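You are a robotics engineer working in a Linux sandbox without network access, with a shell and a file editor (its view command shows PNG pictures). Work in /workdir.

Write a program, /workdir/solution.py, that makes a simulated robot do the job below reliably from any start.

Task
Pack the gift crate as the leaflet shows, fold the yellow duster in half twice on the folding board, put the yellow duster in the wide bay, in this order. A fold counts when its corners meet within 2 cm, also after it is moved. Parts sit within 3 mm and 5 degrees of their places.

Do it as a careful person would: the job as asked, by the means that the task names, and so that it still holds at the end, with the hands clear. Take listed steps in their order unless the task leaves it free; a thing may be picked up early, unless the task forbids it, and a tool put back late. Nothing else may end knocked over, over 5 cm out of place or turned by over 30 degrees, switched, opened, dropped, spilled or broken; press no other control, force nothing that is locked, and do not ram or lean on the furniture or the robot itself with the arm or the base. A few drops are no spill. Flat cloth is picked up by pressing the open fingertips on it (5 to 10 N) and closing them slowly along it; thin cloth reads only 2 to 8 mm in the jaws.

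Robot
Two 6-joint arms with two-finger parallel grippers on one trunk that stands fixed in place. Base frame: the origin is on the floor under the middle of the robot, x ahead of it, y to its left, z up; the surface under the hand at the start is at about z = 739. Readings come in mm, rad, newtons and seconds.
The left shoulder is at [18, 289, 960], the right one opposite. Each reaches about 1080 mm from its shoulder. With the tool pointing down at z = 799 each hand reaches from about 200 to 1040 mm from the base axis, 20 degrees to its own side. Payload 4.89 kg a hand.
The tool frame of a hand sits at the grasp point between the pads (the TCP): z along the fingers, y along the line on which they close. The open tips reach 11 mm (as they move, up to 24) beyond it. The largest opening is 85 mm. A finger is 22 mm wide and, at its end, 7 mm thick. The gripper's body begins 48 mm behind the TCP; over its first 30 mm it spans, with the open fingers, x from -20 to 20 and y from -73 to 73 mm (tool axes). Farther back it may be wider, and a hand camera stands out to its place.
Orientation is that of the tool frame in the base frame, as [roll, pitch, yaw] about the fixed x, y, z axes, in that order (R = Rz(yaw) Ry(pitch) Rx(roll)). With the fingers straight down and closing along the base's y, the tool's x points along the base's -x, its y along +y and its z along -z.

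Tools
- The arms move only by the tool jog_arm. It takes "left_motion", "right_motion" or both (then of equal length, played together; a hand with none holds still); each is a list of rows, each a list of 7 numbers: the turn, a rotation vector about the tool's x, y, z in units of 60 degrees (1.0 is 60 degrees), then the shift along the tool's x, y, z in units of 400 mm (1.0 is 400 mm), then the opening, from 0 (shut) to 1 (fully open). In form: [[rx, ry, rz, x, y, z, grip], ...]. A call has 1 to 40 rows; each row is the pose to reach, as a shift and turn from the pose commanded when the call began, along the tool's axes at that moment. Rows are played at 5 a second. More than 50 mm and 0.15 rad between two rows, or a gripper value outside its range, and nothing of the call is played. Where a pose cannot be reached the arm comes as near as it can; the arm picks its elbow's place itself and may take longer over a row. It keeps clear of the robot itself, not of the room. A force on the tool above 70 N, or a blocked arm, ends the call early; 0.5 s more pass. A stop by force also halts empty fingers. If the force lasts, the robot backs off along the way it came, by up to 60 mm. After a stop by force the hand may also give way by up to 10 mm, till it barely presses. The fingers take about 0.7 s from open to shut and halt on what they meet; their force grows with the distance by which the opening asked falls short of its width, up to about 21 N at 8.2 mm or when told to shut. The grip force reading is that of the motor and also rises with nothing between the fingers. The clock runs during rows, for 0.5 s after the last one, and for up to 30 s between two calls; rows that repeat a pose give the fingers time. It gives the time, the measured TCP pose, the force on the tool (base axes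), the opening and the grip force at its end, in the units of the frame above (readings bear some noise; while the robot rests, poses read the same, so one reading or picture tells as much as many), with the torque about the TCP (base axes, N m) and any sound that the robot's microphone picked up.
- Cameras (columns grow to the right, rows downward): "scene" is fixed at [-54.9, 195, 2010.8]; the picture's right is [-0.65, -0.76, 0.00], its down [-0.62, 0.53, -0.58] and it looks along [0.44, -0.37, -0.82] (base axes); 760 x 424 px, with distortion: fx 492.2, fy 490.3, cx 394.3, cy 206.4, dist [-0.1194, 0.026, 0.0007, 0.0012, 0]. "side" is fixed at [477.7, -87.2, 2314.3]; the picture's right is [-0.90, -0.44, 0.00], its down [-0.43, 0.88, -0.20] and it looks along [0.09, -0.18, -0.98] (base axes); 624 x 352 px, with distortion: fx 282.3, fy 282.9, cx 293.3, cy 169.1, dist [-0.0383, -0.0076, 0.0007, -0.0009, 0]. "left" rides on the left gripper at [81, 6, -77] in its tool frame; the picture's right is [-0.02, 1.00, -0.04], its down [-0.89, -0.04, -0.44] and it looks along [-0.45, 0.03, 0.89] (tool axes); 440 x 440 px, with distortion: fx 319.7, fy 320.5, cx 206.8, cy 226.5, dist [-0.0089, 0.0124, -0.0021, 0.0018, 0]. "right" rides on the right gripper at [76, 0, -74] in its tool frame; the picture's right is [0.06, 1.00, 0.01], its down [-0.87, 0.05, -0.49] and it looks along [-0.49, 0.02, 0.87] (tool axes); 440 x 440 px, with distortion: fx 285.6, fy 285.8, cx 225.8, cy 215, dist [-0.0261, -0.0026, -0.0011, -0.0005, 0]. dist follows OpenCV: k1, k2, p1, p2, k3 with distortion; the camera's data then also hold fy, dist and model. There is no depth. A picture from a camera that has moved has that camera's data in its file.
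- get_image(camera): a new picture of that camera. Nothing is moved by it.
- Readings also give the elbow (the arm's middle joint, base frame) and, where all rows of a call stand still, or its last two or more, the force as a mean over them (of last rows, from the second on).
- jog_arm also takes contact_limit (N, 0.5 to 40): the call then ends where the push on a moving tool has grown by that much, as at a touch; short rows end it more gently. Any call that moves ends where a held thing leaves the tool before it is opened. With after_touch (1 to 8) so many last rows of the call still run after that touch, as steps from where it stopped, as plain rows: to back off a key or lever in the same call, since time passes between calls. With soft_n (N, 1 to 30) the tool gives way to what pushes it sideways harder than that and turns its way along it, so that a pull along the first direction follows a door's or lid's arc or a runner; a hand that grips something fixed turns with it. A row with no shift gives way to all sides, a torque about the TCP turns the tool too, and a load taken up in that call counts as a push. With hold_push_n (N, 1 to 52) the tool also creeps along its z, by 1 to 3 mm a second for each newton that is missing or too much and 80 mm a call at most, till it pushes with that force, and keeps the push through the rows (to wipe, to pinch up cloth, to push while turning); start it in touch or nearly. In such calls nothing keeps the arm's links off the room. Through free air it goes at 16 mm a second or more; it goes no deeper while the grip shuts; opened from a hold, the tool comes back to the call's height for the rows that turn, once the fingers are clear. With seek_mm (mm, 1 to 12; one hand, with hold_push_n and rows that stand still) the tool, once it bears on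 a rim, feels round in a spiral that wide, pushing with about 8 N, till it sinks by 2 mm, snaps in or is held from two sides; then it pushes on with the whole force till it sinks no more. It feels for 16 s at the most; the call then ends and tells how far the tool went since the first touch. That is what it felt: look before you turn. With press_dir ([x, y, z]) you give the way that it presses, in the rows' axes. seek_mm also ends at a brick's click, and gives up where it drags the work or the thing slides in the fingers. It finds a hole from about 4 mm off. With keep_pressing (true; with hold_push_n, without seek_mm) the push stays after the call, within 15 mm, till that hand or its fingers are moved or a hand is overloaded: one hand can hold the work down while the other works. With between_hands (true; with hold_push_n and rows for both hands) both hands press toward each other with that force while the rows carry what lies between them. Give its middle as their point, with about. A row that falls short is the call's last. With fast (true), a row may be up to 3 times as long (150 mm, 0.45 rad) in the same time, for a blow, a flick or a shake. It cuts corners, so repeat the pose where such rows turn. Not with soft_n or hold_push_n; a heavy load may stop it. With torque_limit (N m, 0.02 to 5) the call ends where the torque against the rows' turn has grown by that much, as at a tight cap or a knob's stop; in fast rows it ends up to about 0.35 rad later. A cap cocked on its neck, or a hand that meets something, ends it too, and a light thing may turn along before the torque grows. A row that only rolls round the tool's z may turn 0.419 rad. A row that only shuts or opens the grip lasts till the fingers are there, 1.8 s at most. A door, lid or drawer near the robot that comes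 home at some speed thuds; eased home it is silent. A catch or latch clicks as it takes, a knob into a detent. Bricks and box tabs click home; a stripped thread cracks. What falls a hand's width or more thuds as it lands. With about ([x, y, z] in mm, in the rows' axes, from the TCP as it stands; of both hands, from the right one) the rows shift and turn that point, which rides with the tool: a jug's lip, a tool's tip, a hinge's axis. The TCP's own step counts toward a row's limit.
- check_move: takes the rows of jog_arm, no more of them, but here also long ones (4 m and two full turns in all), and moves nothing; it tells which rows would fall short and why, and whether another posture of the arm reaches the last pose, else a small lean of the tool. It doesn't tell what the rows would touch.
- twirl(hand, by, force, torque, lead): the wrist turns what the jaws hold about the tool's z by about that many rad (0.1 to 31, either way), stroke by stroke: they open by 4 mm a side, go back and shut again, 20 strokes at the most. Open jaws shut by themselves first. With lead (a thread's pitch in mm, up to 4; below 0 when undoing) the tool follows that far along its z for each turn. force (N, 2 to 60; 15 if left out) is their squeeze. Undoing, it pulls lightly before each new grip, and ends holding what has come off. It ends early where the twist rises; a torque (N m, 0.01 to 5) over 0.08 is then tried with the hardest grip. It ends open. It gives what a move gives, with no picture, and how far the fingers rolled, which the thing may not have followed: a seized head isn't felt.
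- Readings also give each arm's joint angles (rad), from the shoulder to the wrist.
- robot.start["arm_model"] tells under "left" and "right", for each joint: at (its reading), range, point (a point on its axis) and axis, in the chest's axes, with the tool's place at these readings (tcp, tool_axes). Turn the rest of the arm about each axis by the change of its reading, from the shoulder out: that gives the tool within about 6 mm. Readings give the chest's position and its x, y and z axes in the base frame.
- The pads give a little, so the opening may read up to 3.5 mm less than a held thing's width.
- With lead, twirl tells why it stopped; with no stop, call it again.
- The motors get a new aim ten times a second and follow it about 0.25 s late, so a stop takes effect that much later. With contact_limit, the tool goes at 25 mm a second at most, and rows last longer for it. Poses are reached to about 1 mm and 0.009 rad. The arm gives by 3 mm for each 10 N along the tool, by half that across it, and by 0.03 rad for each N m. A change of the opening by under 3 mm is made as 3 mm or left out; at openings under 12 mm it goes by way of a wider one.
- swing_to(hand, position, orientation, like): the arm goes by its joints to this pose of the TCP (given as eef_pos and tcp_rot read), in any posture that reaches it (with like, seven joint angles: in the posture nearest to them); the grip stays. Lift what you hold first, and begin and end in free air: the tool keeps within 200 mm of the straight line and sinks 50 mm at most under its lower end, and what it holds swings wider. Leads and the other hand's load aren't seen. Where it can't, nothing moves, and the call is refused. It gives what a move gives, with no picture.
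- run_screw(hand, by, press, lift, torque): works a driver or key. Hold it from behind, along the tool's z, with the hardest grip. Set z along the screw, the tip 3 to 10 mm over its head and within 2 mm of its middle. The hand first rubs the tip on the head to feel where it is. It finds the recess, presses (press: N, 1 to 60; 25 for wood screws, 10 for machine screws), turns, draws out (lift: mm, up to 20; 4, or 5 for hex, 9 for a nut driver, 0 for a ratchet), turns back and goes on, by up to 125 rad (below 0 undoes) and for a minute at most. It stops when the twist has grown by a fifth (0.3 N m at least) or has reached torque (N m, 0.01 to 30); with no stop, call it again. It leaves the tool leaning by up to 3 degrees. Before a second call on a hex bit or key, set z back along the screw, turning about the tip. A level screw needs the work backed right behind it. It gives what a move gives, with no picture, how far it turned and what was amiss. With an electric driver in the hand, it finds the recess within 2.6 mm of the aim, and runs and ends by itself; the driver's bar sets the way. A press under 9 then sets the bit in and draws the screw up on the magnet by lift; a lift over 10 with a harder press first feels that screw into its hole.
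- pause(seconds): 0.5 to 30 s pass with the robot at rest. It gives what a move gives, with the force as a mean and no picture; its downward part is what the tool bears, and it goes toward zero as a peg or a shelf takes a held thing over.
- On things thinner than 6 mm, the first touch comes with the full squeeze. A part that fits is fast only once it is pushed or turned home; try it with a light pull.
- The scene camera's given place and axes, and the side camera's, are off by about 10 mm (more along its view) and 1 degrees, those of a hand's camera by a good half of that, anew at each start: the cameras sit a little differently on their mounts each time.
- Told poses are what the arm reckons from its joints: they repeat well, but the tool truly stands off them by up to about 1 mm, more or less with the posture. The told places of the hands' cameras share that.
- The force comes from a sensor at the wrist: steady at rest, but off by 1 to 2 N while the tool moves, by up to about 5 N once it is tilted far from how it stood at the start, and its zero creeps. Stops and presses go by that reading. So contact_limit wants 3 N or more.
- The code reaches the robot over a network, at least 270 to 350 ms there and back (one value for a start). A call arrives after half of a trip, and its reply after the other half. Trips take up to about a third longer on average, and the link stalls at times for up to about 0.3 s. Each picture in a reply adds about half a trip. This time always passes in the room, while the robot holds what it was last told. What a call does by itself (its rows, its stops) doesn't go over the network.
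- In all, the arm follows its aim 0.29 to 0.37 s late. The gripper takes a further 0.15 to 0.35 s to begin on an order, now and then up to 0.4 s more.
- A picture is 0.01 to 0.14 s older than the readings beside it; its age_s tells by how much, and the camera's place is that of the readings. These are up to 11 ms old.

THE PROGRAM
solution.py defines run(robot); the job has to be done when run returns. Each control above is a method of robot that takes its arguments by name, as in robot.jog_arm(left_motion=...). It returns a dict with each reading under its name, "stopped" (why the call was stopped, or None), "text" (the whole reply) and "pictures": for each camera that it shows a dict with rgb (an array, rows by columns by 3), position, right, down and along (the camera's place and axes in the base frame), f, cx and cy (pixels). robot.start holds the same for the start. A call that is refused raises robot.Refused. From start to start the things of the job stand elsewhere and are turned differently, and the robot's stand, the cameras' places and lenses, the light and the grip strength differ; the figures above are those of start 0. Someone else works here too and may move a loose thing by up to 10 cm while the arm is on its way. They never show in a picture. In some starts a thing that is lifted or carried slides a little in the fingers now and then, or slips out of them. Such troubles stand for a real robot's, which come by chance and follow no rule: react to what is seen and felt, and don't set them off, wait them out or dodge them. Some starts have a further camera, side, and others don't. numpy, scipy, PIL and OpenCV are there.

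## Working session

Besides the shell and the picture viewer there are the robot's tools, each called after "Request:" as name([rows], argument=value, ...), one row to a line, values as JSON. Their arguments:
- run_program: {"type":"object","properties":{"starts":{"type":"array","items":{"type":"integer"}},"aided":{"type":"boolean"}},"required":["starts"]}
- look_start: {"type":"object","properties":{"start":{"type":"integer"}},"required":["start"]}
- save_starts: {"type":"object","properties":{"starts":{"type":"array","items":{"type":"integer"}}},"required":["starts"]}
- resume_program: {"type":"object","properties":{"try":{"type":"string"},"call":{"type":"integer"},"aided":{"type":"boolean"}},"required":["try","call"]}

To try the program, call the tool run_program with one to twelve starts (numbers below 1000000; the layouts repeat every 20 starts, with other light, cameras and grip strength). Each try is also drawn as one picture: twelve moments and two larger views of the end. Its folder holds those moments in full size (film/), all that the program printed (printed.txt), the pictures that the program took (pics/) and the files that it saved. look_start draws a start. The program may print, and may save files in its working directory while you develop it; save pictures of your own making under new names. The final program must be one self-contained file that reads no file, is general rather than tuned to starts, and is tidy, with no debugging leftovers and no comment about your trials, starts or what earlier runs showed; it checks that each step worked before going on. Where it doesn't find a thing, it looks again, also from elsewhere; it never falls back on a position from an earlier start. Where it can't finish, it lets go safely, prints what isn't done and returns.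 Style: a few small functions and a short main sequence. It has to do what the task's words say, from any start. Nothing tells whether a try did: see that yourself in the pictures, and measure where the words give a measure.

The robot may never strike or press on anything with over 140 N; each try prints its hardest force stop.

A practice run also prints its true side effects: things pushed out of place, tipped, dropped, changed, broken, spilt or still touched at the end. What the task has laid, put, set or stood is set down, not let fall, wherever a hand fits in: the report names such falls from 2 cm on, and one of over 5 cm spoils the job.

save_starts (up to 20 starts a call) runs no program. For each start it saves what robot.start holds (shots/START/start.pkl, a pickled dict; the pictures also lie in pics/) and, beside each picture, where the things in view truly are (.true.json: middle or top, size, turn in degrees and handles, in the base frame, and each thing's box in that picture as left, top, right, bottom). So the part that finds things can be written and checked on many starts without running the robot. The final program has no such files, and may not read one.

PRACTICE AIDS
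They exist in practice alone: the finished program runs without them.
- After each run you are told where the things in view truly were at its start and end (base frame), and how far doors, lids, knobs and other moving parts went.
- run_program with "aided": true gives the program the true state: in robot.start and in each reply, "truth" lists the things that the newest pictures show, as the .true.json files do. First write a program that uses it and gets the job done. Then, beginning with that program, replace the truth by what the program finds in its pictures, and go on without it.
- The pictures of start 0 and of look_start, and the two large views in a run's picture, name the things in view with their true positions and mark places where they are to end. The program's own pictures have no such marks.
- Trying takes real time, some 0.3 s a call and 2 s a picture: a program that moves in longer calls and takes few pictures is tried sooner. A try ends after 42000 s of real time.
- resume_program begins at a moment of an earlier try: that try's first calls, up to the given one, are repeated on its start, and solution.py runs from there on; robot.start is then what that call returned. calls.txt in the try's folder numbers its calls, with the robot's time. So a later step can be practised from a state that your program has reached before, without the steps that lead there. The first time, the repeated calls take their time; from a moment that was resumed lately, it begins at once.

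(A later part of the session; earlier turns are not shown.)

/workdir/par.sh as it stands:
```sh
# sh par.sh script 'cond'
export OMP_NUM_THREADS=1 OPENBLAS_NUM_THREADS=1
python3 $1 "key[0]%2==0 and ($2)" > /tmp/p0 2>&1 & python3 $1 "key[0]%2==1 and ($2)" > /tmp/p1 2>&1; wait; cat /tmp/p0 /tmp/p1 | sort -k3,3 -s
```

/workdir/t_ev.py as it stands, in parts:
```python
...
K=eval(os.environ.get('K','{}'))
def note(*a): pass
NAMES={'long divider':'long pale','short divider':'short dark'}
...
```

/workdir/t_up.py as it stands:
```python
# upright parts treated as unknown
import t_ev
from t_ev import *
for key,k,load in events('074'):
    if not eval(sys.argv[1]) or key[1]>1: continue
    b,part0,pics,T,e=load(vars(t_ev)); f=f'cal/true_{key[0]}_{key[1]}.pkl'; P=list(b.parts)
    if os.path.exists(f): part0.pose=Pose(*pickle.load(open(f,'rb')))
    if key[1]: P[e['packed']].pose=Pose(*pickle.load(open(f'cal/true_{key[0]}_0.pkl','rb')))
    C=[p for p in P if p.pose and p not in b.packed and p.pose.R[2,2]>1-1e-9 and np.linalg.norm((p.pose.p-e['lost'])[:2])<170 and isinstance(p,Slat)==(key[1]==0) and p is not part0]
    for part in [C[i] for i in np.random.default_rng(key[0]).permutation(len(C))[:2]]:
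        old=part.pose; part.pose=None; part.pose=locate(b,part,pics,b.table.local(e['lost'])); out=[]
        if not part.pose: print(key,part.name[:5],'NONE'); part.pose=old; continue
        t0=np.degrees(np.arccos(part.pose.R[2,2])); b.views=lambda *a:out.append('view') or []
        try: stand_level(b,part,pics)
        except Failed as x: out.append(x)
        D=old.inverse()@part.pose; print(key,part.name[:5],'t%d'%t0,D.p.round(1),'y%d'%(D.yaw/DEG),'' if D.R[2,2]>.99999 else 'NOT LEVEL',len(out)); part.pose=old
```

```bash
cd /workdir && sed -i 's/^def note(\*a): pass/def note(*a): pass\ndef err(*a): pass/' t_ev.py && (timeout 560 sh par.sh t_up.py 1 | tail -70)
```

```text
(0, 1) feed  t0 [-0.1 -0.3  0.1] y34  0
(6, 1) feed  t0 [ 0.  -0.5 -0.2] y-41  0
(3, 1) feed  t1 [-0.  -0.7  0.1] y1  0
(2, 0) name  t0 [ 0.2 -0.   0. ] y-179  0
(8, 0) name  t0 [ 0.2  0.  -0.1] y0  0
(10, 0) name  t0 [ 0.9 -0.1 -0.4] y0  0
(5, 0) name  t0 [0.2 0.2 0. ] y0  0
(9, 0) name  t179 [ 0.2  0.3 39.7] y0 NOT LEVEL 0
(0, 1) seedl t0 [ 4.  -0.7 -0.4] y71  0
(4, 1) seedl t0 [-0.2  0.3 -0.4] y177  0
(10, 1) seedl t0 [ 0.1 -0.1 -0.2] y0  0
(7, 1) seedl t0 [ 0.1 -0.2 -0.9] y0  0
(2, 0) short t0 [-0.1  0.1  0.1] y0  0
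(8, 0) short t0 [-0.1  0.1  0.1] y0  0
(10, 0) short t11 [-0.1  4.9  0.1] y0  0
(5, 0) short t1 [-0.3 -0.1  0.1] y0  0
(4, 1) twine t175 [-0.4  0.9 64.6] y-70 NOT LEVEL 0
(3, 1) twine t4 [-2.3 -1.6  0.2] y40  0
(5, 1) twine t0 [0.2 0.  0.2] y47  0
(7, 1) twine t1 [ 0.1  0.  -0.3] y-111  0
(9, 1) twine t7 [0.4 3.1 0.4] y-140  0
(6, 1) wax j t1 [ 0.2 -0.1 -0.1] y-163  0
(10, 1) wax j t0 [-0.  -0.3  0.2] y136  0
```

```bash
cd /workdir && cat src/e_bench.py src/f_stray.py src/j_main.py ex32.py
```

```text
# ---------------------------------------------------------------- getting about

CRATE_AREA, RACK_AREA = [30, -285, 25], [104, -509, 35]  # where to look, in table axes
GOODS_AREA, LEAFLET_AREA = [-90, -530, 35], [300, -440, 95]


class Bench:
    """The two arms, and what is known about the table and the things on it."""

    def __init__(self, robot):
        self.robot = robot
        self.arms = self.left, self.right = Arm(robot, "left"), Arm(robot, "right")
        self.table = self.front = self.crate = self.duster = None
        self.parts, self.packed, self.rack = kit(), [], Rack()

    def other(self, arm):
        return self.right if arm is self.left else self.left

    def others(self, part):
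        return [thing for thing in (self.crate, *self.parts) if thing is not part and thing.pose]

    def ahead(self, arm, point):
        """The direction from the arm's shoulder to a point, in degrees from the table's x."""
        return (bearing(point - arm.base) - self.table.yaw) / DEG

    def furniture(self):
        """The shelf beside the table, the wall behind it and the room that the leaflet may take."""
        return [Box(self.table, [65, -1500, -700], [600, -688, 1200]),
                Box(self.table, [490, -1500, -700], [900, 1500, 1200]),
                Box(self.table @ Pose([215, -285, 0], turn([0, 0.62, 0])), [0, -260, 0], [200, 260, 345])]

    def room(self, arm, pose, leeway=15):
        """How far the arm stays from the furniture; the hand has some leeway."""
        spheres, hand = arm.spheres(pose), pose(hand_points(60))
        return min(min(box.distance(spheres).min() - 45, box.distance(hand).min() + leeway) for box in self.furniture())

    def arm_height(self, arm, pose):
        """How high the arm stays over the table, from the elbow to the wrist."""
        return arm.posture(pose)[0][:-1, 2].min() - 55 - self.table.p[2]

    def aloft(self, pose, height):
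        """The pose, raised if need be till all of the hand is this high over the table."""
        return pose + UP * max(0, self.table.p[2] + height - pose(hand_points(0))[:, 2].min())

    def route(self, arm, start, goal, height):
        """Stops on a way over the things on the table that keeps off the furniture, or None."""
        up, over = (within_reach(arm, self.aloft(pose, height)) for pose in (start, goal))
        front = self.table([-130, -330, height + 70])
        round_shoulder = [tool(arm.base + [200, 440, 100], 70 * DEG)] * int(min(start.p[0], goal.p[0]) < arm.base[0])
        for detour in ([], [Pose(front, up.R)], [Pose(front, over.R)], [Pose(front, up.R), Pose(front, over.R)]):
            stops = [start, up, *round_shoulder, *detour, over, goal]
            poses = [pose for a, b in zip(stops, stops[1:]) for pose in arm.line(a, b, arm.steps(a, b, BRISK))]
            least = min(20, self.room(arm, start) - 2)
            if all(arm.reaches(pose, slack=1) and self.room(arm, pose) > least for pose in poses):
                return poses
        return None

    def travel(self, arm, goal, opening=None, height=115, step=BRISK):
        """Go to a pose in free air; the other arm makes way. Returns why the arm stopped early, or None."""
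        poses = self.route(arm, arm.pose, goal, height)
        if poses is None:
            raise Failed(f"the {arm.name} arm has no free way")
        if self.crowded(arm, poses):
            self.park(self.other(arm))
        return arm.move(*poses, opening=opening, step=step + 0.01 * (step > SLOW))

    def crowded(self, arm, poses):
        other = self.other(arm)
        theirs = np.vstack([other.spheres(other.pose), other.pose.p])
        ours = np.vstack([np.vstack([arm.spheres(pose), pose.p]) for pose in poses])
        return np.linalg.norm(ours[:, None] - theirs, axis=-1).min() < 200 and not self.parked(other)

    def parked(self, arm):
        return np.linalg.norm(arm.pose.p - arm.rest.p) < 20

    def park(self, arm):
        if not self.parked(arm):
            arm.move(*(self.route(arm, arm.pose, arm.rest, 130) or [self.aloft(arm.pose, 130)]), step=BRISK + 0.01)

    def view(self, arm, target, distance, yaw, slant, height=105):
        """A picture of a place given in table axes, from near the direction asked for, or None."""
        for more in (0, 8, 16, 24):
            pose = arm.viewpoint(self.table(target), distance, self.table.yaw + yaw * DEG, (slant + more) * DEG)
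            pose = self.aloft(pose, height)
            if arm.reaches(pose) and self.room(arm, pose) > 35 and self.route(arm, arm.pose, pose, height):
                self.travel(arm, pose, None, height)
                return arm.look()
        return None

    def views(self, arm, target, directions):
        pictures = [self.view(arm, target, *direction) for direction in directions]
        return [picture for picture in pictures if picture]


def find_table(bench):
    """Place the table by its folding board, seen from above; look further round if it isn't under the left hand."""
    arm, rough_z = bench.left, 740
    pictures = [arm.picture]
    places = [[550, 300, rough_z], [550, 500, rough_z], [650, 150, rough_z], [450, 350, rough_z]]
    for place in places:
        table, clearness = spot_board(pictures, rough_z)
        poses = [arm.viewpoint(table.p if clearness > 0.3 else place, 420, 0, slant * DEG) for slant in (0, 10, 20, 30)]
        pose = next(filter(arm.reaches, poses), poses[-1])
        if bench.crowded(arm, [pose]):
            bench.right.move(bench.right.pose + [350 - bench.right.pose.p[0], 0, 0])
        arm.move(pose, step=BRISK)
        pictures.append(arm.look())
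        table, clearness = spot_board(pictures[-1:], rough_z)
        if clearness > 0.55:
            bench.table = fit_board(pictures, table)
            return pictures
    raise Failed("the folding board is not to be seen")


def circle_crate(bench, arm):
    """Pictures of the crate's part of the table from all round."""
    ahead = bench.ahead(arm, bench.table(CRATE_AREA))
    return bench.views(arm, CRATE_AREA, [(330, ahead - 100, 10), (300, ahead - 60, 38), (400, ahead - 20, 5),
                                         (330, ahead + 20, 40), (280, ahead + 60, 30), (330, ahead + 100, 10),
                                         (380, 0, 0)])


# ---------------------------------------------------------------- finding a part that has strayed or fallen

def edge_tensors(picture):
    """Per pixel: a flattened matrix E, where d E d tells how well its edge runs along a direction d; and its shade."""
    dy, dx = np.gradient(picture.tone, axis=(0, 1))
    xx, yy, xy = (dx * dx).sum(-1), (dy * dy).sum(-1), (dx * dy).sum(-1)
    run = np.stack([yy - xx, -2 * xy, -2 * xy, xx - yy], -1) / (xx + yy + K.get('eps',0.002))[..., None]
    run = cv2.GaussianBlur(run, (0, 0), 0.7) - K.get('sub',0.7) * cv2.GaussianBlur(run, (0, 0), 4)
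    slopes = (np.indices(xx.shape[::-1]).T - picture.centre) / picture.focal
    onto = picture.pose.R.T[:2] - slopes[..., None] * picture.pose.R[:, 2]
    tensors = onto.swapaxes(2, 3) @ run.reshape(*xx.shape, 2, 2) @ onto
    return np.float32(np.concatenate([tensors.reshape(*xx.shape, 9), shade(picture.tone - picture.owner.grey)], -1))


class Scan:
    """The edges in space that several pictures agree on, less those of the known things, and the mean shades."""
    CELL, HALF, HEIGHT = 2.0, 220, 110

    def __init__(self, pictures, middle, known, furniture):
        ground = middle + sheet(*[np.arange(-self.HALF, self.HALF, self.CELL)] * 2)
        self.origin, self.furniture, views, layers = ground[0, 0], furniture, [], []
        for picture in pictures:
            news = picture.clear.copy()
            for thing in known:
                lines = picture.pixels(thing.pose(thing.scale * thing.edges(thing.pose.local(picture.pose.p))))
                cv2.polylines(news, lines.round().astype(np.int32), False, 0, K.get('th',4))
            weights = np.dstack([news, picture.clear])
            views.append(np.dstack([edge_tensors(picture) * weights.repeat([9, 3], -1), weights]))
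        for z in np.arange(0, self.HEIGHT, self.CELL):
            total = sum(cv2.remap(view, np.float32(picture.pixels(ground + z * UP)), None, cv2.INTER_LINEAR)
                        for picture, view in zip(pictures, views))
            layers.append(total[..., :12] / np.maximum(total[..., 12:], [K.get('den',.6) * len(pictures), 1]).repeat([9, 3], -1).astype('f'))
        self.cells = np.stack(layers, 2)

    def match(self, part, turns, places):
        """How well the part fits in each of many poses."""
        def read(points):
            index = ((part.scale * points) @ turns.swapaxes(1, 2) + places[:, None] - self.origin) / self.CELL
            inside = np.clip(index, 0, np.subtract(self.cells.shape[:3], 1))
            exposure = np.clip(0.5 + turns[:, 2] @ part.outward(points).T, K.get('low',0.15), 1.3)
            return self.cells[tuple(inside.round().astype(int).T)].swapaxes(0, 1), exposure, np.abs(index - inside)

        cells, weights, outside = read(part.wires.mean(1))
        run = np.float32(unit(part.wires[:, 1] - part.wires[:, 0]) @ turns.swapaxes(1, 2))
        along = np.einsum("nmi,nmij,nmj->nm", run, cells[..., :9].reshape(*run.shape, 3), run)
        score = np.average(along, 1, weights) - 0.1 * outside.max((1, 2))
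        score -= sum(box.distance(places + turns @ part.middle) < 0 for box in self.furniture)
        spots = np.array([[point, colour] for points, colour, *_ in [*part.patches, *part.skins]
                          for point in points[::max(1, len(points) // 12)]])
        cells, weights, _ = read(spots[:, 0])
        miss = (cells[..., 9:] - spots[:, 1]) / ([0.5, 0.06, 0.1] + 0.25 * np.abs(spots[:, 1]))
        return score - K.get('col',0.03) * np.average(np.minimum((miss ** 2).sum(-1), 8), 1, weights ** 3)

    def guesses(self, part, random, count):
        """Poses that lay one of the part's edges along one that was seen."""
        strength = np.linalg.norm(self.cells[..., :9], axis=-1)
        index = np.argwhere(strength > np.maximum(0.4, 0.85 * ndimage.maximum_filter(strength, 3)))
        index = index[random.integers(len(index), size=count)]
        seen = np.linalg.eigh(self.cells[tuple(index.T)][:, :9].reshape(-1, 3, 3))[1][..., 2]
        wires = part.scale * part.wires[random.integers(len(part.wires), size=count)]
        turns = Rotation.from_quat(random.normal(size=(count, 4)))
        run = turns.apply(unit(wires[:, 1] - wires[:, 0]))
        turns = Rotation.from_rotvec(np.pi * unit(run + seen)) * turns
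        return turns.as_matrix(), self.origin + self.CELL * index - turns.apply(wires.mean(1))

    def find(self, part):
        """The likeliest poses of the part: many guesses are shaken, and the better ones are kept."""
        random = np.random.default_rng(0)
        turns, places = self.guesses(part, random, K.get('n',200000))
        scores = np.concatenate([self.match(part, *some) for some in zip(np.split(turns, 40), np.split(places, 40))])
        for count, shake in ((2000, 3), (1000, 3), (500, 2), (500, 2), (300, 2), (300, 1.5), (200, 1), (100, 1), (100, 0.5)):
            turns, places, scores = (values[np.argsort(-scores)[:count]] for values in (turns, places, scores))
            for _ in range(20):
                twist, shift = shake * random.normal(size=(2, count, 3)) * (random.random((2, count, 3)) < 0.6)
                turned = turns @ Rotation.from_rotvec(twist / 35).as_matrix()
                moved = places + (turns - turned) @ part.middle + np.einsum("nij,nj->ni", turns, shift)
                better = (tried := self.match(part, turned, moved)) > scores
                turns[better], places[better], scores[better] = turned[better], moved[better], tried[better]
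        near = cdist(*[places + turns @ part.middle] * 2) < 20
        return [(scores[i], Pose(places[i], turns[i])) for i in np.argsort(-scores) if scores[i] == scores[near[i]].max()][:3]


def locate(bench, part, pictures, place):
    """Look for a part, however it lies, in pictures of a place in table axes. Returns its pose or None."""
    known, found = bench.others(part) + [bench.rack], [(0, None)]
    scan = Scan(pictures, bench.table([*place[:2], 0]), known, bench.furniture())
    for (score, rough), flip in itertools.product(scan.find(part), part.flips):
        pose, share = part.fit_freely(part.flipped(rough, flip), pictures, known)
        marking = np.clip(part.marking(pose, pictures, known), 0, 4) if isinstance(part, Slat) else 0
        merit = share + 3 * scan.match(part, pose.R[None], pose.p[None])[0] + 0.2 * marking ** 0.5 + 0.05 * pose.R[2, 2]
        if score > 0.12 and share > 0.6:
            found.append((merit, pose))
    note("  cand", found)
    return max(found, key=first)[1]


def stand_level(bench, part, pictures):
    """Take a part for upright if it nearly is, at the height of the table or of the crate's or the rack's floor."""
    pose = part.pose
    foot = pose(2 * part.middle) - 2 * part.middle
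    floors = bench.crate.pose.p[2] + np.array([0, part.scale * Crate.FLOOR])
    if pose.R[2, 2] > np.cos(20 * DEG) and np.abs(floors - foot[2]).min() < 3.5:
        raised = min(bench.crate.bulk().distance(foot + 10 * UP), bench.rack.solids()[0].distance(foot + 10 * UP) - 5) < 0
        part.pose = level([*foot[:2], floors[int(raised)]], pose.yaw)
        if confirm(bench, part, pictures) and isinstance(part, Slat):
            face_right_way(bench, part, pictures, part.flips)
    part.pose = part.pose or pose


def search(bench, part):
    """Find a lost part: round where it was last known to be, and then all over this end of the table."""
    last = [] if part.last_place is None else [bench.table.local(part.last_place)]
    for place in last + [[-20, -520], [-20, -290], [170, -540], [0, -40]]:
        pictures = []
        for arm in sorted(bench.arms, key=bench.parked):
            ahead = bench.ahead(arm, bench.table([*place[:2], 0]))
            directions = (-100, 20), (-50, 28), (0, 0), (0, 35), (50, 28), (100, 20)
            pictures += bench.views(arm, [*place[:2], 20], [(325, ahead + yaw, slant) for yaw, slant in directions])
        part.pose = locate(bench, part, pictures, place) if len(pictures) > 2 else None
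        if part.pose:
            note("FOUND", part.name, round(np.degrees(np.arccos(part.pose.R[2, 2]))), err(part))
            return stand_level(bench, part, pictures)
    raise Failed(f"the {part.name} is not to be found")


# ---------------------------------------------------------------- standing a fallen part up again

def plan_pinch(bench, part):
    """The arm, its grip and the width there, to take the part however it lies."""
    obstacles = [box for other in bench.others(part) + [bench.rack] for box in other.solids()]
    obstacles.append(Box(bench.crate.pose, [-900, -900, -50], [900, 900, -1]))
    plans = [(-np.inf, None)]
    for (point, axes, width, cost), pitch, past in itertools.product(part.pinches, range(0, 360, 15), (3, 9)):
        width *= part.scale
        grip = (Pose(part.scale * np.array(point), turn(np.radians(axes))) @ tool([0, 0, 0], 0, pitch * DEG)
                @ Pose([0, 0, past - tip_reach(width)]))
        pose = part.pose @ grip
        cost += 25 * (1 + pose.R[2, 2]) - past / 3
        if grip.R[2, 2] > -0.8:  # the other hand will have to take it by its top
            cost += 5 + 10 * max(grip.R[2, 2], 0) ** 4 + 2 * max(point[2] - max(part.height - 33, 20), 0)
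        for arm in bench.arms if pose.R[2, 2] < -0.6 else ():
            ease = ease_of(bench, arm, part, pose, width + 12, obstacles, -pose.R[:, 2], least_gap=-8)
            plans.append((ease - cost, (arm, grip, width)))
    note("PINCH", round(max(plans, key=first)[0], 1))
    return max(plans, key=first)[1]


def second_grip(part, grip, width):
    """The grip from the part's top that stays clearest of the hand that holds it."""
    blocks = finger_blocks(width + 16) + [CAMERA_AND_PLUG, lattice([-45, 45], [-45, 45], [-250, -66])]
    holder = [Box(grip, block.min(0), block.max(0)) for block in blocks]
    shifts = np.arange(-50, 51, 10) - part.hold[0] if isinstance(part, Slat) else [0]
    grips = [level([0, 0, 0], angle * DEG) @ (grip_on(part, pitch) + [part.scale * x, 0, 0])
             for angle in part.grip_turns for x in shifts for pitch in range(-30, 31, 15)]
    gaps = [clearance(other, part.scale * part.width + 26, holder, -other.R[:, 2]) for other in grips]
    costs = [abs(other.p[0]) / 10 + 50 * other.R[2, 2] + 30 * min(other.R[:, 2] @ grip.R[:, 2], 0) ** 2 for other in grips]
    return grips[np.argmax(np.minimum(gaps, 14) - costs)]


def meeting_place(bench, part, grips):
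    """The easiest pose of the part over the table in which both arms can hold it, or None."""
    left, right = (grips[arm].R[:, 2] for arm in bench.arms)
    up, across = -unit(left + right), unit(right - left)
    places = [(-np.inf, None)]
    for point, yaw, tip in itertools.product(lattice((-60, 30), range(-500, -99, 50), (180, 250)),
                                             range(-40, 41, 20), (-20, 0, 20)):
        turned = turn(UP * yaw * DEG) @ turn([0, tip * DEG, 0]) @ [np.cross(across, up), across, up]
        place = Pose(bench.table(point) - turned @ part.middle, turned)
        stops = [(arm, place @ grips[arm] @ Pose([0, 0, -back])) for back in (0, 90) for arm in bench.arms]
        if all(arm.reaches(pose) and min(bench.room(arm, pose), bench.arm_height(arm, pose) - 70) > 30
               for arm, pose in stops):
            apart = cdist(*(np.vstack([arm.shoulder(pose), arm.spheres(pose)]) for arm, pose in stops[:2])).min()
            cost = (abs(yaw) + abs(tip) + point[2] / 2 + abs(point[1] + 285) / 5 + abs(place.p[1]) / 5) / 10
            places.append((min(apart, 150) / 5 - cost, place))
    return max(places, key=first)[1]


def hand_over(bench, part, giver, grip):
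    """The other hand takes the part by its top. Returns its grip, or None if it did not get hold."""
    taker, opening = bench.other(giver), part.scale * part.width + 26
    grips = {giver: grip, taker: second_grip(part, grip, giver.width)}
    place = meeting_place(bench, part, grips)
    waiting = place and {arm: place @ grips[arm] @ Pose([0, 0, -90]) for arm in bench.arms}
    if not (place and carry(bench, part, giver, waiting[giver], SWINGING_HEIGHT)):
        return None
    taker.move(*bench.route(taker, taker.pose, waiting[taker], SWINGING_HEIGHT) or [waiting[taker]], opening=opening)
    stopped = giver.move(place @ grip, step=20)
    note("  meet", inhand(part, giver, grip)); taker.look()
    stopped = stopped or taker.move(place @ grips[taker], step=5, contact_limit=10) or taker.move(taker.pose, opening=0)
    taken = not stopped and abs(taker.width + 0.5 - part.scale * part.width) < 3
    if taken:
        giver.load, taker.load = [], [box.corners() for box in part.solids(grips[taker].inverse())]
    free = giver if taken else taker
    free.move(free.pose, opening=min(free.width + 16, FULL_OPENING))
    free.move(waiting[free], step=20)
    free.move(free.pose, opening=FULL_OPENING)
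    note("  taken", stopped, taker.width, inhand(part, taker, grips[taker])); taker.look()
    bench.park(free)
    return grips[taker] if taken else None


def stand_up(bench, part):
    """Take a part that lies or cannot be carried straight to its place, and stand it in the wide bay."""
    plan = plan_pinch(bench, part)
    if plan is None:
        raise Failed(f"no hand gets at the {part.name}")
    arm, grip, width = plan
    pose = part.pose @ grip
    part.lose(pose.p)
    bench.travel(arm, bench.aloft(pose, carrying_height(part)), width + 12, 105, SLOW)
    arm.move(pose @ Pose([0, 0, -60]), pose, step=5, contact_limit=7)
    arm.move(arm.pose, opening=0)
    note("  pinched", arm.name, round(width, 1), arm.width, pose.local(arm.pose.p), pose.R[2, 2].round(2), grip.p, inhand(part, arm, grip)); arm.look()
    if abs(arm.width - width + 1) > 5 or arm.move(pose @ Pose([0, 0, -30]) + 30 * UP, step=8, contact_limit=15):
        return withdraw(bench, arm, width + 12)
    arm.load = [box.corners() for box in part.solids(grip.inverse())]
    if place_in_bay(bench, part, arm, grip):
        set_in_bay(bench, part, arm, grip)
    elif other_grip := hand_over(bench, part, arm, grip):
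        set_in_bay(bench, part, bench.other(arm), other_grip)
    elif arm.load and still_held(bench, part, arm):
        lay_down(bench, arm)
        part.lose(arm.pose.p)


def pack(bench, part):
    for _ in range(8):
        if part.pose is None:
            search(bench, part)
        plan = part.pose.R[2, 2] > 1 - 1e-9 and plan_transfer(bench, part)
        if not plan:
            stand_up(bench, part)
        elif transfer(bench, part, *plan):
            bench.packed.append(part)
            part.pose = seat_of(bench, part)
            if isinstance(part, Slat):
                bench.crate.add_top(bench.crate.pose.local(part.pose(part.scale * part.top)) / part.scale)
            return
    raise Failed(f"the {part.name} does not go in")


# ---------------------------------------------------------------- the job

def prepare_folding(bench):
    """Find the table's edge and the best place along it; the left arm now rests with its shoulder turned away."""
    see_duster(bench, [-70, 0])
    bench.front = table_front(bench.left.picture, bench.table)
    bench.left.rest = tool(bench.table([-790, bench.table.local(bench.left.base)[1] + 400, 300]), 120 * DEG)
    return best_place(bench, {bench.left: 100, bench.right: -100}, range(-20, 71, 10))[1]


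def fold_duster(bench):
    cloth = first_fold(bench, prepare_folding(bench))
    note("FOLD1", *gaps())
    cloth = second_fold(bench, cloth)
    note("FOLD2", *gaps())
    return cloth

def drop(b,part,rng):
    plan=plan_transfer(b,part)
    if not plan: return True
    arm,start,end=plan; grip=part.pose.inverse()@start
    if not pick_up(b,part,arm,grip): return True
    high=carrying_height(part); poses=[arm.pose]
    for g in b.route(arm,arm.pose,b.aloft(end,high),high): poses+=arm.line(poses[-1],g,arm.steps(poses[-1],g,SLOW))
    poses=poses[1:]+[poses[-1]]*3; k=int(rng.integers(1,len(poses)-3)); poses=poses[:k+3]
    arm.play(poses,np.r_[np.zeros(k),[part.width*part.scale+9]*3]); part.lose(arm.pose.p); note('DROP',part.name)
    withdraw(b,arm,FULL_OPENING); arm.move(*[arm.pose]*10); arm.look()
    return not any(t['centre'][2]<700 for t in _truth() if part.name.split()[0] in t['name'] and 'centre' in t)
_locate=locate; EV=[]
def locate(b,part,pictures,place):
    P=list(b.parts)
    for l in LOG['looks'][-len(pictures):]: l['tag']=len(EV)
    EV.append({'part':P.index(part),'lost':b.table([*place[:2],0]).tolist(),'packed':min(4,len(b.packed)),'things':[None if t.pose is None else [t.pose.p.tolist(),t.pose.R.tolist()] for t in [b.crate]+P]})
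    _json.dump(EV,open('events.json','w')); _json.dump(LOG,open('log.json','w')); return _locate(b,part,pictures,place)
K={}
@guarded
def run(robot):
    b=Bench(robot); take_stock(b); keep(b); rng=np.random.default_rng(int(b.left.picture.focal[0]*1000)); P=list(b.parts)
    for i,p in enumerate(P):
        if i not in WHICH: continue
        try:
            if p.pose and rng.random()<CHANCE and not drop(b,p,rng): note('FLOOR'); continue
            pack(b,p)
        except Failed as e:
            note('FAILED',e)
            for a in b.arms:
                if a.load: withdraw(b,a,85)
    keep(b); note('PACKED'); STATE['eye']=b.arms
    if CLOTH: put_away(b,fold_duster(b)); note('END',*gaps())
```

```bash
cd /workdir && cat src/d_things.py
```

```text
# ---------------------------------------------------------------- the crate and its parts

def merge(samples):
    """The mean of several pictures' values, each where it has a clear view."""
    total = sum(values * clear[..., None] for values, clear in samples)
    return total / np.maximum(sum(clear for _, clear in samples), 1)[..., None]


def shade(tone):
    """Brightness, red and blue."""
    return np.concatenate([tone[..., 1:2], chroma(tone)], -1)


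def from_above(pictures, points):
    """Per point of a level grid: the way its edges run, as a vector of twice their angle, and its shade."""
    samples = []
    for picture in pictures:
        tone, clear = picture.sample(points)
        dx, dy = np.gradient(cv2.GaussianBlur(tone, (0, 0), 0.8), axis=(0, 1))
        xx, yy, xy = (dx * dx).sum(-1), (dy * dy).sum(-1), (dx * dy).sum(-1)
        run = np.stack([yy - xx, -2 * xy], -1) / (xx + yy + 0.004)[..., None]
        samples.append((np.concatenate([run, shade(tone - picture.owner.grey)], -1), clear))
    return np.float32(merge(samples))


def gather(image, cells, weights=1.0):
    """Per cell of the image: the weighted mean of the cells at these offsets from it."""
    cells = np.round(cells).astype(int)
    reach = np.abs(cells).max(0)
    kernel = np.zeros(2 * reach + 1, np.float32)
    np.add.at(kernel, tuple((cells + reach).T), weights / len(cells))
    return cv2.filter2D(image, -1, kernel, borderType=cv2.BORDER_CONSTANT)


def ring(radius, z, count=24):
    return np.array([radius * heading(angle) + z * UP for angle in np.arange(count) * 2 * np.pi / count])


AS_IS, END_FOR_END, UPSIDE_DOWN, BOTH_WAYS = (1, 1, 1), (-1, -1, 1), (1, -1, -1), (-1, 1, -1)


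class Thing:
    """An upright thing. Its measures hold for scale 1, in a frame under the middle of its foot.

    Each kind gives rims (its level outlines), patches (points, their shade, and the leeway of that),
    blocks (the arguments of Boxes; so many of them are hollow) and edges(eye). A part also gives its height,
    the lowest point that fingertips may reach on it, its width there, and the turns in degrees at which it can be gripped and at which it fits.
    """
    pose, last_place, scale, patches, bands, hollow, one_way = None, None, 1.0, (), (), 0, False

    @property
    def flips(self):
        """The ways in which it fills much the same space."""
        return [AS_IS, UPSIDE_DOWN] + [END_FOR_END, BOTH_WAYS] * self.one_way

    def lose(self, place):
        self.pose, self.last_place = None, place

    @property
    def middle(self):
        return self.scale * self.height / 2 * UP

    def solids(self, pose=None):
        return [Box(pose or self.pose, *(self.scale * np.array(v) for v in block)) for block in self.blocks]

    def flipped(self, pose, signs):
        """The pose with these axes reversed about the part's middle."""
        return pose @ Pose(self.middle - signs * self.middle, np.diag(signs))

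    def outward(self, points):
        """Which way its surface faces at these points."""
        return unit(unit(points * [1, 1, 0]) + np.trunc(2.3 * (points / self.height - 0.5)) * UP)

    def spot(self, pictures, area, half_size, yaws, scales=None, cell=1.0, taken=()):
        """Look for the best match round the origin of the frame that it would stand on. Returns how good it is."""
        margin = 1.15 * np.linalg.norm(self.rims[0][..., :2], axis=-1).max() + 8
        grid = sheet(*(np.arange(-half - margin, half + margin, cell) for half in half_size))
        heights = {points[..., 2].max() for points in self.rims + [patch[0] for patch in self.patches]}
        layers = {z: from_above(pictures, area(grid + self.scale * z * UP)) for z in heights}
        free = (np.abs(grid[..., :2]) <= half_size).all(-1)
        for box in taken:
            free &= box.distance(area(grid + 20 * UP)) > 8
        best = -np.inf
        for yaw, scale in itertools.product(yaws, [self.scale] if scales is None else scales):
            to_cells = turn(UP * yaw * DEG)[:2].T * scale / cell
            score = np.where(free, 0.0, -9.0)
            for rim in self.rims:
                middles, angle = rim.mean(1) @ to_cells, 2 * bearing(((rim[:, 1] - rim[:, 0]) @ to_cells).T)
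                for k, weights in enumerate((np.cos(angle), np.sin(angle))):
                    score = score + gather(layers[rim[0, 0, 2]][..., k], middles, weights) / len(self.rims)
            for points, colour, leeway in self.patches:
                miss = (gather(layers[points[0, 2]][..., 2:], points @ to_cells) - colour) / leeway
                score = score - 0.05 * np.minimum((miss ** 2).sum(-1), 12)
            for points, weight in self.bands:
                score = score + weight * gather(layers[points[0, 2]][..., 2], points @ to_cells)
            if score.max() > best:
                best, self.scale = score.max(), scale
                self.pose = area @ level(grid.reshape(-1, 3)[score.argmax()], yaw * DEG)
        return best

    def fit(self, pictures, others=(), lift=1e-4, growth=1e-6):
        """Refine the pose by the edges in the pictures. Returns the share of them that was found."""
        def edges(x, picture):
            return (self.pose @ level(x[:3], x[3]))((self.scale + x[4]) * shapes[picture])

        shapes = {picture: self.edges(self.pose.local(picture.pose.p) / self.scale) for picture in pictures}
        solids = self.solids()[self.hollow:] + [box for other in others for box in other.solids()]
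        x, shares = fit_edges(pictures, edges, [3, 3, lift, 0.05, growth], (6, 4, 3, 2), solids)
        self.pose, self.scale = self.pose @ level(x[:3], x[3]), self.scale + x[4]
        return shares[:2].min()

    def fit_freely(self, pose, pictures, others):
        """Refine a pose in which the part need not be upright. Returns it and the share of its edges that was found."""
        def edges(x, picture):
            return (pose @ Pose(x[:3], turn(x[3:])))(self.scale * shapes[picture])

        shapes = {picture: np.vstack([self.edges(pose.local(picture.pose.p) / self.scale), self.wires])
                  for picture in pictures}
        solids = self.solids(pose)[self.hollow:] + [box for other in others for box in other.solids()]
        x, shares = fit_edges(pictures, edges, [3, 3, 3, 0.1, 0.1, 0.1], (7, 4, 3, 2), solids)
        return pose @ Pose(x[:3], turn(x[3:])), shares[:3].mean()


class Crate(Thing):
    """Its x runs from the open front to the back wall."""
    name = "gift crate"
    LENGTH, WIDTH, WALL, RIM, FLOOR = 151.0, 87.9, 7.35, 46.5, 5.5
    SIDE_GROOVES, BACK_GROOVES, GROOVE = (88.3, 30.7, -141.5), (27.8, -27.8), 3.25

    def __init__(self):
        x, y = self.LENGTH, self.WIDTH
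        back, side = x - self.WALL, y - self.WALL
        self.outer = np.array([[-x, y, 0], [x, y, 0], [x, -y, 0], [-x, -y, 0]])
        self.inner = np.array([[-x, -side, 0], [back, -side, 0], [back, side, 0], [-x, side, 0]])
        self.tops = []
        self.add_top(np.vstack([self.outer, self.inner]) + self.RIM * UP)
        self.blocks = [([-x, side, 0], [x, y, self.RIM]), ([-x, -y, 0], [x, -side, self.RIM]),
                       ([back, -y, 0], [x, y, self.RIM]), ([-x, -y, 0], [x, y, self.FLOOR])]
        lips = [-self.GROOVE, self.GROOVE]
        self.lips = np.vstack([lattice(np.add.outer(self.SIDE_GROOVES, lips).flat, [-side, side], [0]),
                               lattice([back], np.add.outer(self.BACK_GROOVES, lips).flat, [0])])

    def add_top(self, outline):
        """Count the top of a wall or of a fitted board among the lines that the crate is known by."""
        self.tops.append(outline)
        self.rims = [np.vstack([pieces(top, 2, closed=True) for top in self.tops])]

    def edges(self, eye):
        sill = self.inner[[0, 3]] + self.FLOOR * UP * (eye[0] > -self.LENGTH)
        grooves = [pieces([lip + 10 * UP, lip + self.RIM * UP], 9) for lip in self.lips]
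        return np.vstack([*(pieces(top, closed=True) for top in self.tops), pieces(sill), *grooves])

    def bulk(self):
        reach = self.scale * np.array([self.LENGTH + 7, self.WIDTH + 7, self.RIM + 4])
        return Box(self.pose, reach * [-1, -1, 0], reach)

    def bay(self):
        """The frame on the floor in the middle of the wide bay."""
        return self.pose @ Pose(self.scale * np.array([np.mean(self.SIDE_GROOVES[1:]), 0, self.FLOOR]))


class Rack(Thing):
    """The slotted bar in which the boards wait."""
    FLOOR = 5.0
    blocks = [([-78, -22, 0], [78, 22, 16])]

    def edges(self, eye):
        slots = [rectangle(3.25, 22, 16) + [x, 0, 0] for x in range(-68, 69, 34)]
        return np.vstack([pieces(outline, closed=True) for outline in slots + [rectangle(78, 22, 16)]])


Marks = namedtuple("Marks", "xs zs aside")  # slots or strokes of letters on a board, and the way to the plain face


class Slat(Thing):
    """A divider or the name board, standing on its edge along its x."""
    height, width, grip_turns = 39.0, 5.25, (0, 180)

    def __init__(self, name, length, top, face_colour, marks, one_way=False):
        self.name, self.marks, self.one_way = name, marks, one_way
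        self.turns, self.hold = ((0,), [31.5, 0, 12.5]) if one_way else ((0, 180), [0, 0, 12.5])
        self.top = rectangle(length / 2, self.width / 2, self.height)
        outline = pieces(self.top, 1, closed=True)
        self.rims = [outline, outline, np.vstack([pieces(self.top[[0, 3]], 1), pieces(self.top[[1, 2]], 1)])]
        self.patches = [(lattice(np.arange(-length / 2, length / 2), [0], [self.height]), *top)]
        self.skins = [(lattice(np.linspace(-0.42, 0.42, 5) * length, [-2, 2], [5, 34]), face_colour)]
        self.blocks = [(self.top[2] * [1, 1, 0], self.top[0])]
        self.wires = np.vstack([pieces(self.top[side] - z * UP, 20) for side in ([0, 1], [2, 3]) for z in (0, self.height)]
                               + [pieces([corner, corner * [1, 1, 0]], 8) for corner in self.top])
        ways = [(0, self.width, 0)] + [(90 + off, self.height, abs(off) / 2.5) for off in range(-30, 31, 15)]
        self.pinches = [([x, 0, self.height / 2], [roll + over, 0, 0], width, cost + abs(x) / 25)
                        for x in range(-48, 49, 24) for roll, width, cost in ways for over in (0, 180)]

    def outward(self, points):
        return unit(np.trunc((points - self.height / 2 * UP) / (self.top[0] * [0.95, 0.7, 0.48])))

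    def edges(self, eye):
        uprights = [pieces([corner, corner - 30 * UP], 6) for corner in self.top]
        return np.vstack([pieces(self.top, closed=True), *uprights])

    def marking(self, pose, pictures, others):
        """How clearly its face shows the marks where they would be in this pose."""
        samples, (xs, zs, aside) = [], self.marks
        for picture in pictures:
            eye = unit(pose.local(picture.pose.p))[1]
            reading = -np.sign(eye) if aside[2] else 1  # letters run from left to right on both faces
            spots = lattice(reading * np.array(xs), [np.sign(eye) * 3], zs)
            points = pose(self.scale * (spots + np.outer([-1, 0, 1], aside)[:, None]))
            tone, clear = picture.sample(points)
            for box in (box for other in others for box in other.solids()):
                clear &= ~box.hides(points, picture.pose.p)
            samples.append((tone - picture.owner.grey, clear * (abs(eye) > 0.3) * (eye / 0.3) ** 4))
        beside, at, beyond_it = shade(merge(samples)).reshape(3, len(xs), -1, 3).mean(2)
        return ((at - beside) * (at - beyond_it)).sum()


class Round(Thing):
    """A bottle, spool or jar, as drums (radius, from, to) from the top down; a band of label or twine goes round it."""
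    turns = grip_turns = range(0, 360, 15)

    def __init__(self, name, drums, patches, band, colours):
        self.name, self.drums, self.patches = name, drums, patches
        radius, _, self.height = drums[0]
        self.width, self.hold = 2 * radius, [0, 0, max(self.height - 20, 43.5)]
        self.rims = [pieces(ring(radius, self.height), 1, closed=True)]
        self.blocks = [([-r, -r, low], [r, r, high], r) for r, low, high in drums]
        radius, _, shoulder = drums[-1]
        hoops = [ring(r, z, round(0.7 * r)) for r, *ends in drums + [(radius, *band)] for z in ends]
        self.wires = np.vstack([pieces(hoop, closed=True) for hoop in hoops])
        heights = (band[0] + 4, band[1] - 4), (band[0] / 2, (band[1] + shoulder) / 2)
        self.skins = [(np.vstack([ring(radius - 1, z, 8) for z in zs]), colour) for zs, colour in zip(heights, colours)]
        self.pinches = [([0, 0, z], [0, 0, angle], 2 * r, abs(z - 25) / 12)
                        for r, low, high in drums for z in np.arange(low + 9, high - 6, 14) for angle in self.turns]

    def edges(self, eye):
        lines = [pieces(ring(self.width / 2, self.height), closed=True)]
        for (radius, low, high), side in itertools.product(self.drums, (1, -1)):
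            flank = radius * heading(bearing(eye) + side * np.arccos(radius / max(np.hypot(*eye[:2]), radius)))
            lines.append(pieces([flank + low * UP, flank + high * UP], 8))
        return np.vstack(lines)


class Pot(Thing):
    """A square pot that narrows toward its foot; its corners stand a little above its rim."""
    name = "seedling pot"
    turns = grip_turns = range(0, 360, 90)
    hollow = 1
    height, width, hold = 62.0, 43.5, [0, 0, 43.5]
    rims = [pieces(rectangle(half, half, 57.5), 1, closed=True) for half in (21.6, 18.2)]
    patches = [(ring(9, 57.5), [-0.72, 0.15, -0.15], [0.4, 0.08, 0.12])]
    bands = [(pieces(rectangle(half, half, 57.5), 1, closed=True)[:, 0], weight)
             for half, weight in ((16.5, -0.35), (19.9, 0.5), (23.3, -0.15))]
    blocks = [([-22, -22, 45], [22, 22, 62]), ([-17, -17, 0], [17, 17, 45])]
    ends = [rectangle(17.5, 17.5, 0), rectangle(21.4, 21.4, 58)]
    wires = np.vstack([pieces(end, closed=True) for end in ends] + [pieces(post) for post in zip(*ends)])
    pinches = [([0, 0, z], [0, 0, angle], 37 + z / 7, abs(z - 25) / 12) for angle in turns for z in (12, 25, 45)]
    skins = [(np.vstack([ring(16, 12, 8), ring(18, 45, 8)]), [0.15, 0.12, -0.15])]

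    def edges(self, eye):
        rim = [pieces([[half, -12, 57.5], [half, 12, 57.5]], 6) for half in (21.6, 18.2)]
        side = np.vstack(rim + [pieces([[17.5, 17.5, 5], [21.4, 21.4, 55]], 10)])
        return np.vstack([level([0, 0, 0], angle * DEG)(side) for angle in self.turns])


def kit():
    """The parts in the leaflet's order, each with its place in the crate: x, y and turn in degrees."""
    long = ("long divider", 165, ([0.22, 0.06, -0.08], [0.35, 0.07, 0.12]), [0.2, 0.07, -0.09],
            Marks((-27.8, 27.8), range(22, 31), [5.5, 0, 0]))
    short = ("short divider", 123, ([-0.24, 0.21, -0.2], [0.35, 0.09, 0.15]), [-0.38, 0.22, -0.22],
             Marks((-53.7, 3.8), range(9, 18), [5.5, 0, 0]), True)
    name = ("name board", 165, ([-0.6, 0.72, 0], [0.35, 0.2, 0.3]), [-0.65, 0.73, 0.04],
            Marks((-34, -32.5, 4.5, 6), range(15, 22), [0, 0, 12]))
    bottle = [(11.05, 70, 86.8), (18.3, 0, 55)]
    feed = [(ring(6, 86.8), [0.65, 0, 0.05], [0.35, 0.08, 0.15]), (ring(16, 57), [-0.2, -0.3, -0.1], [0.6, 0.2, 0.2])]
    oil = [(ring(6, 86.8), [-0.43, 0, 0.08], [0.4, 0.08, 0.13]), (ring(16, 57), [-0.7, 0.25, -0.15], [0.4, 0.15, 0.2])]
    spool = ([(20.75, 0, 62.6)], [(ring(14, 62.6), [0.32, 0.17, -0.26], [0.35, 0.09, 0.16])], (4.5, 58))
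    wax = ([(21.65, 0, 60.7)], [(ring(14, 60.7), [0.38, 0.19, -0.85], [0.35, 0.12, 0.3])], (8, 39))
    return {Slat(*long): (88.3, 0, 90), Slat(*long): (30.7, 0, 90),
            Slat(*short): (84.4, 27.8, 0), Slat(*short): (84.4, -27.8, 0),
            Round("twine spool", *spool, ([-0.7, 0.42, -0.07], [0, 0.17, -0.23])): (117.3, 0, 0),
            Round("feed bottle", bottle, feed, (9, 43), ([0.3, -0.03, -0.03], [-0.15, -0.43, -0.27])): (117.3, 55.5, 0),
            Round("oil bottle", bottle, oil, (9, 43), ([0.25, 0.09, -0.16], [-0.7, 0.35, -0.22])): (117.3, -55.5, 0),
            Pot(): (59.5, 55.5, 0), Pot(): (59.5, -55.5, 0),
            Round("wax jar", *wax, ([0.45, 0.04, -0.05], [0.2, 0.22, -0.78])): (59.5, 0, 0),
            Slat(*name): (-141.5, 0, 90)}
```

```bash
cd /workdir && sed 's/^for key,k,load/t_ev.note=lambda *a: a[0]=="  cand" and print(key,"c",[(round(m,2),round(np.degrees(np.arccos(p.R[2,2])))) for m,p in a[1][1:]])\nfor key,k,load/' t_up.py > t_up2.py && timeout 500 sh par.sh t_up2.py 'key in [(9,0),(4,1)]'
```

```text
(4, 1) c [(np.float64(1.23), 179), (np.float64(1.41), 1)]
(4, 1) c [(np.float64(1.63), 7), (np.float64(1.79), 175)]
(9, 0) c [(np.float64(1.52), 179), (np.float64(1.42), 1)]
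(9, 0) name  t179 [ 0.2  0.3 39.7] y0 NOT LEVEL 0
(4, 1) seedl t0 [-0.2  0.3 -0.4] y177  0
(4, 1) twine t175 [-0.4  0.9 64.6] y-70 NOT LEVEL 0
```

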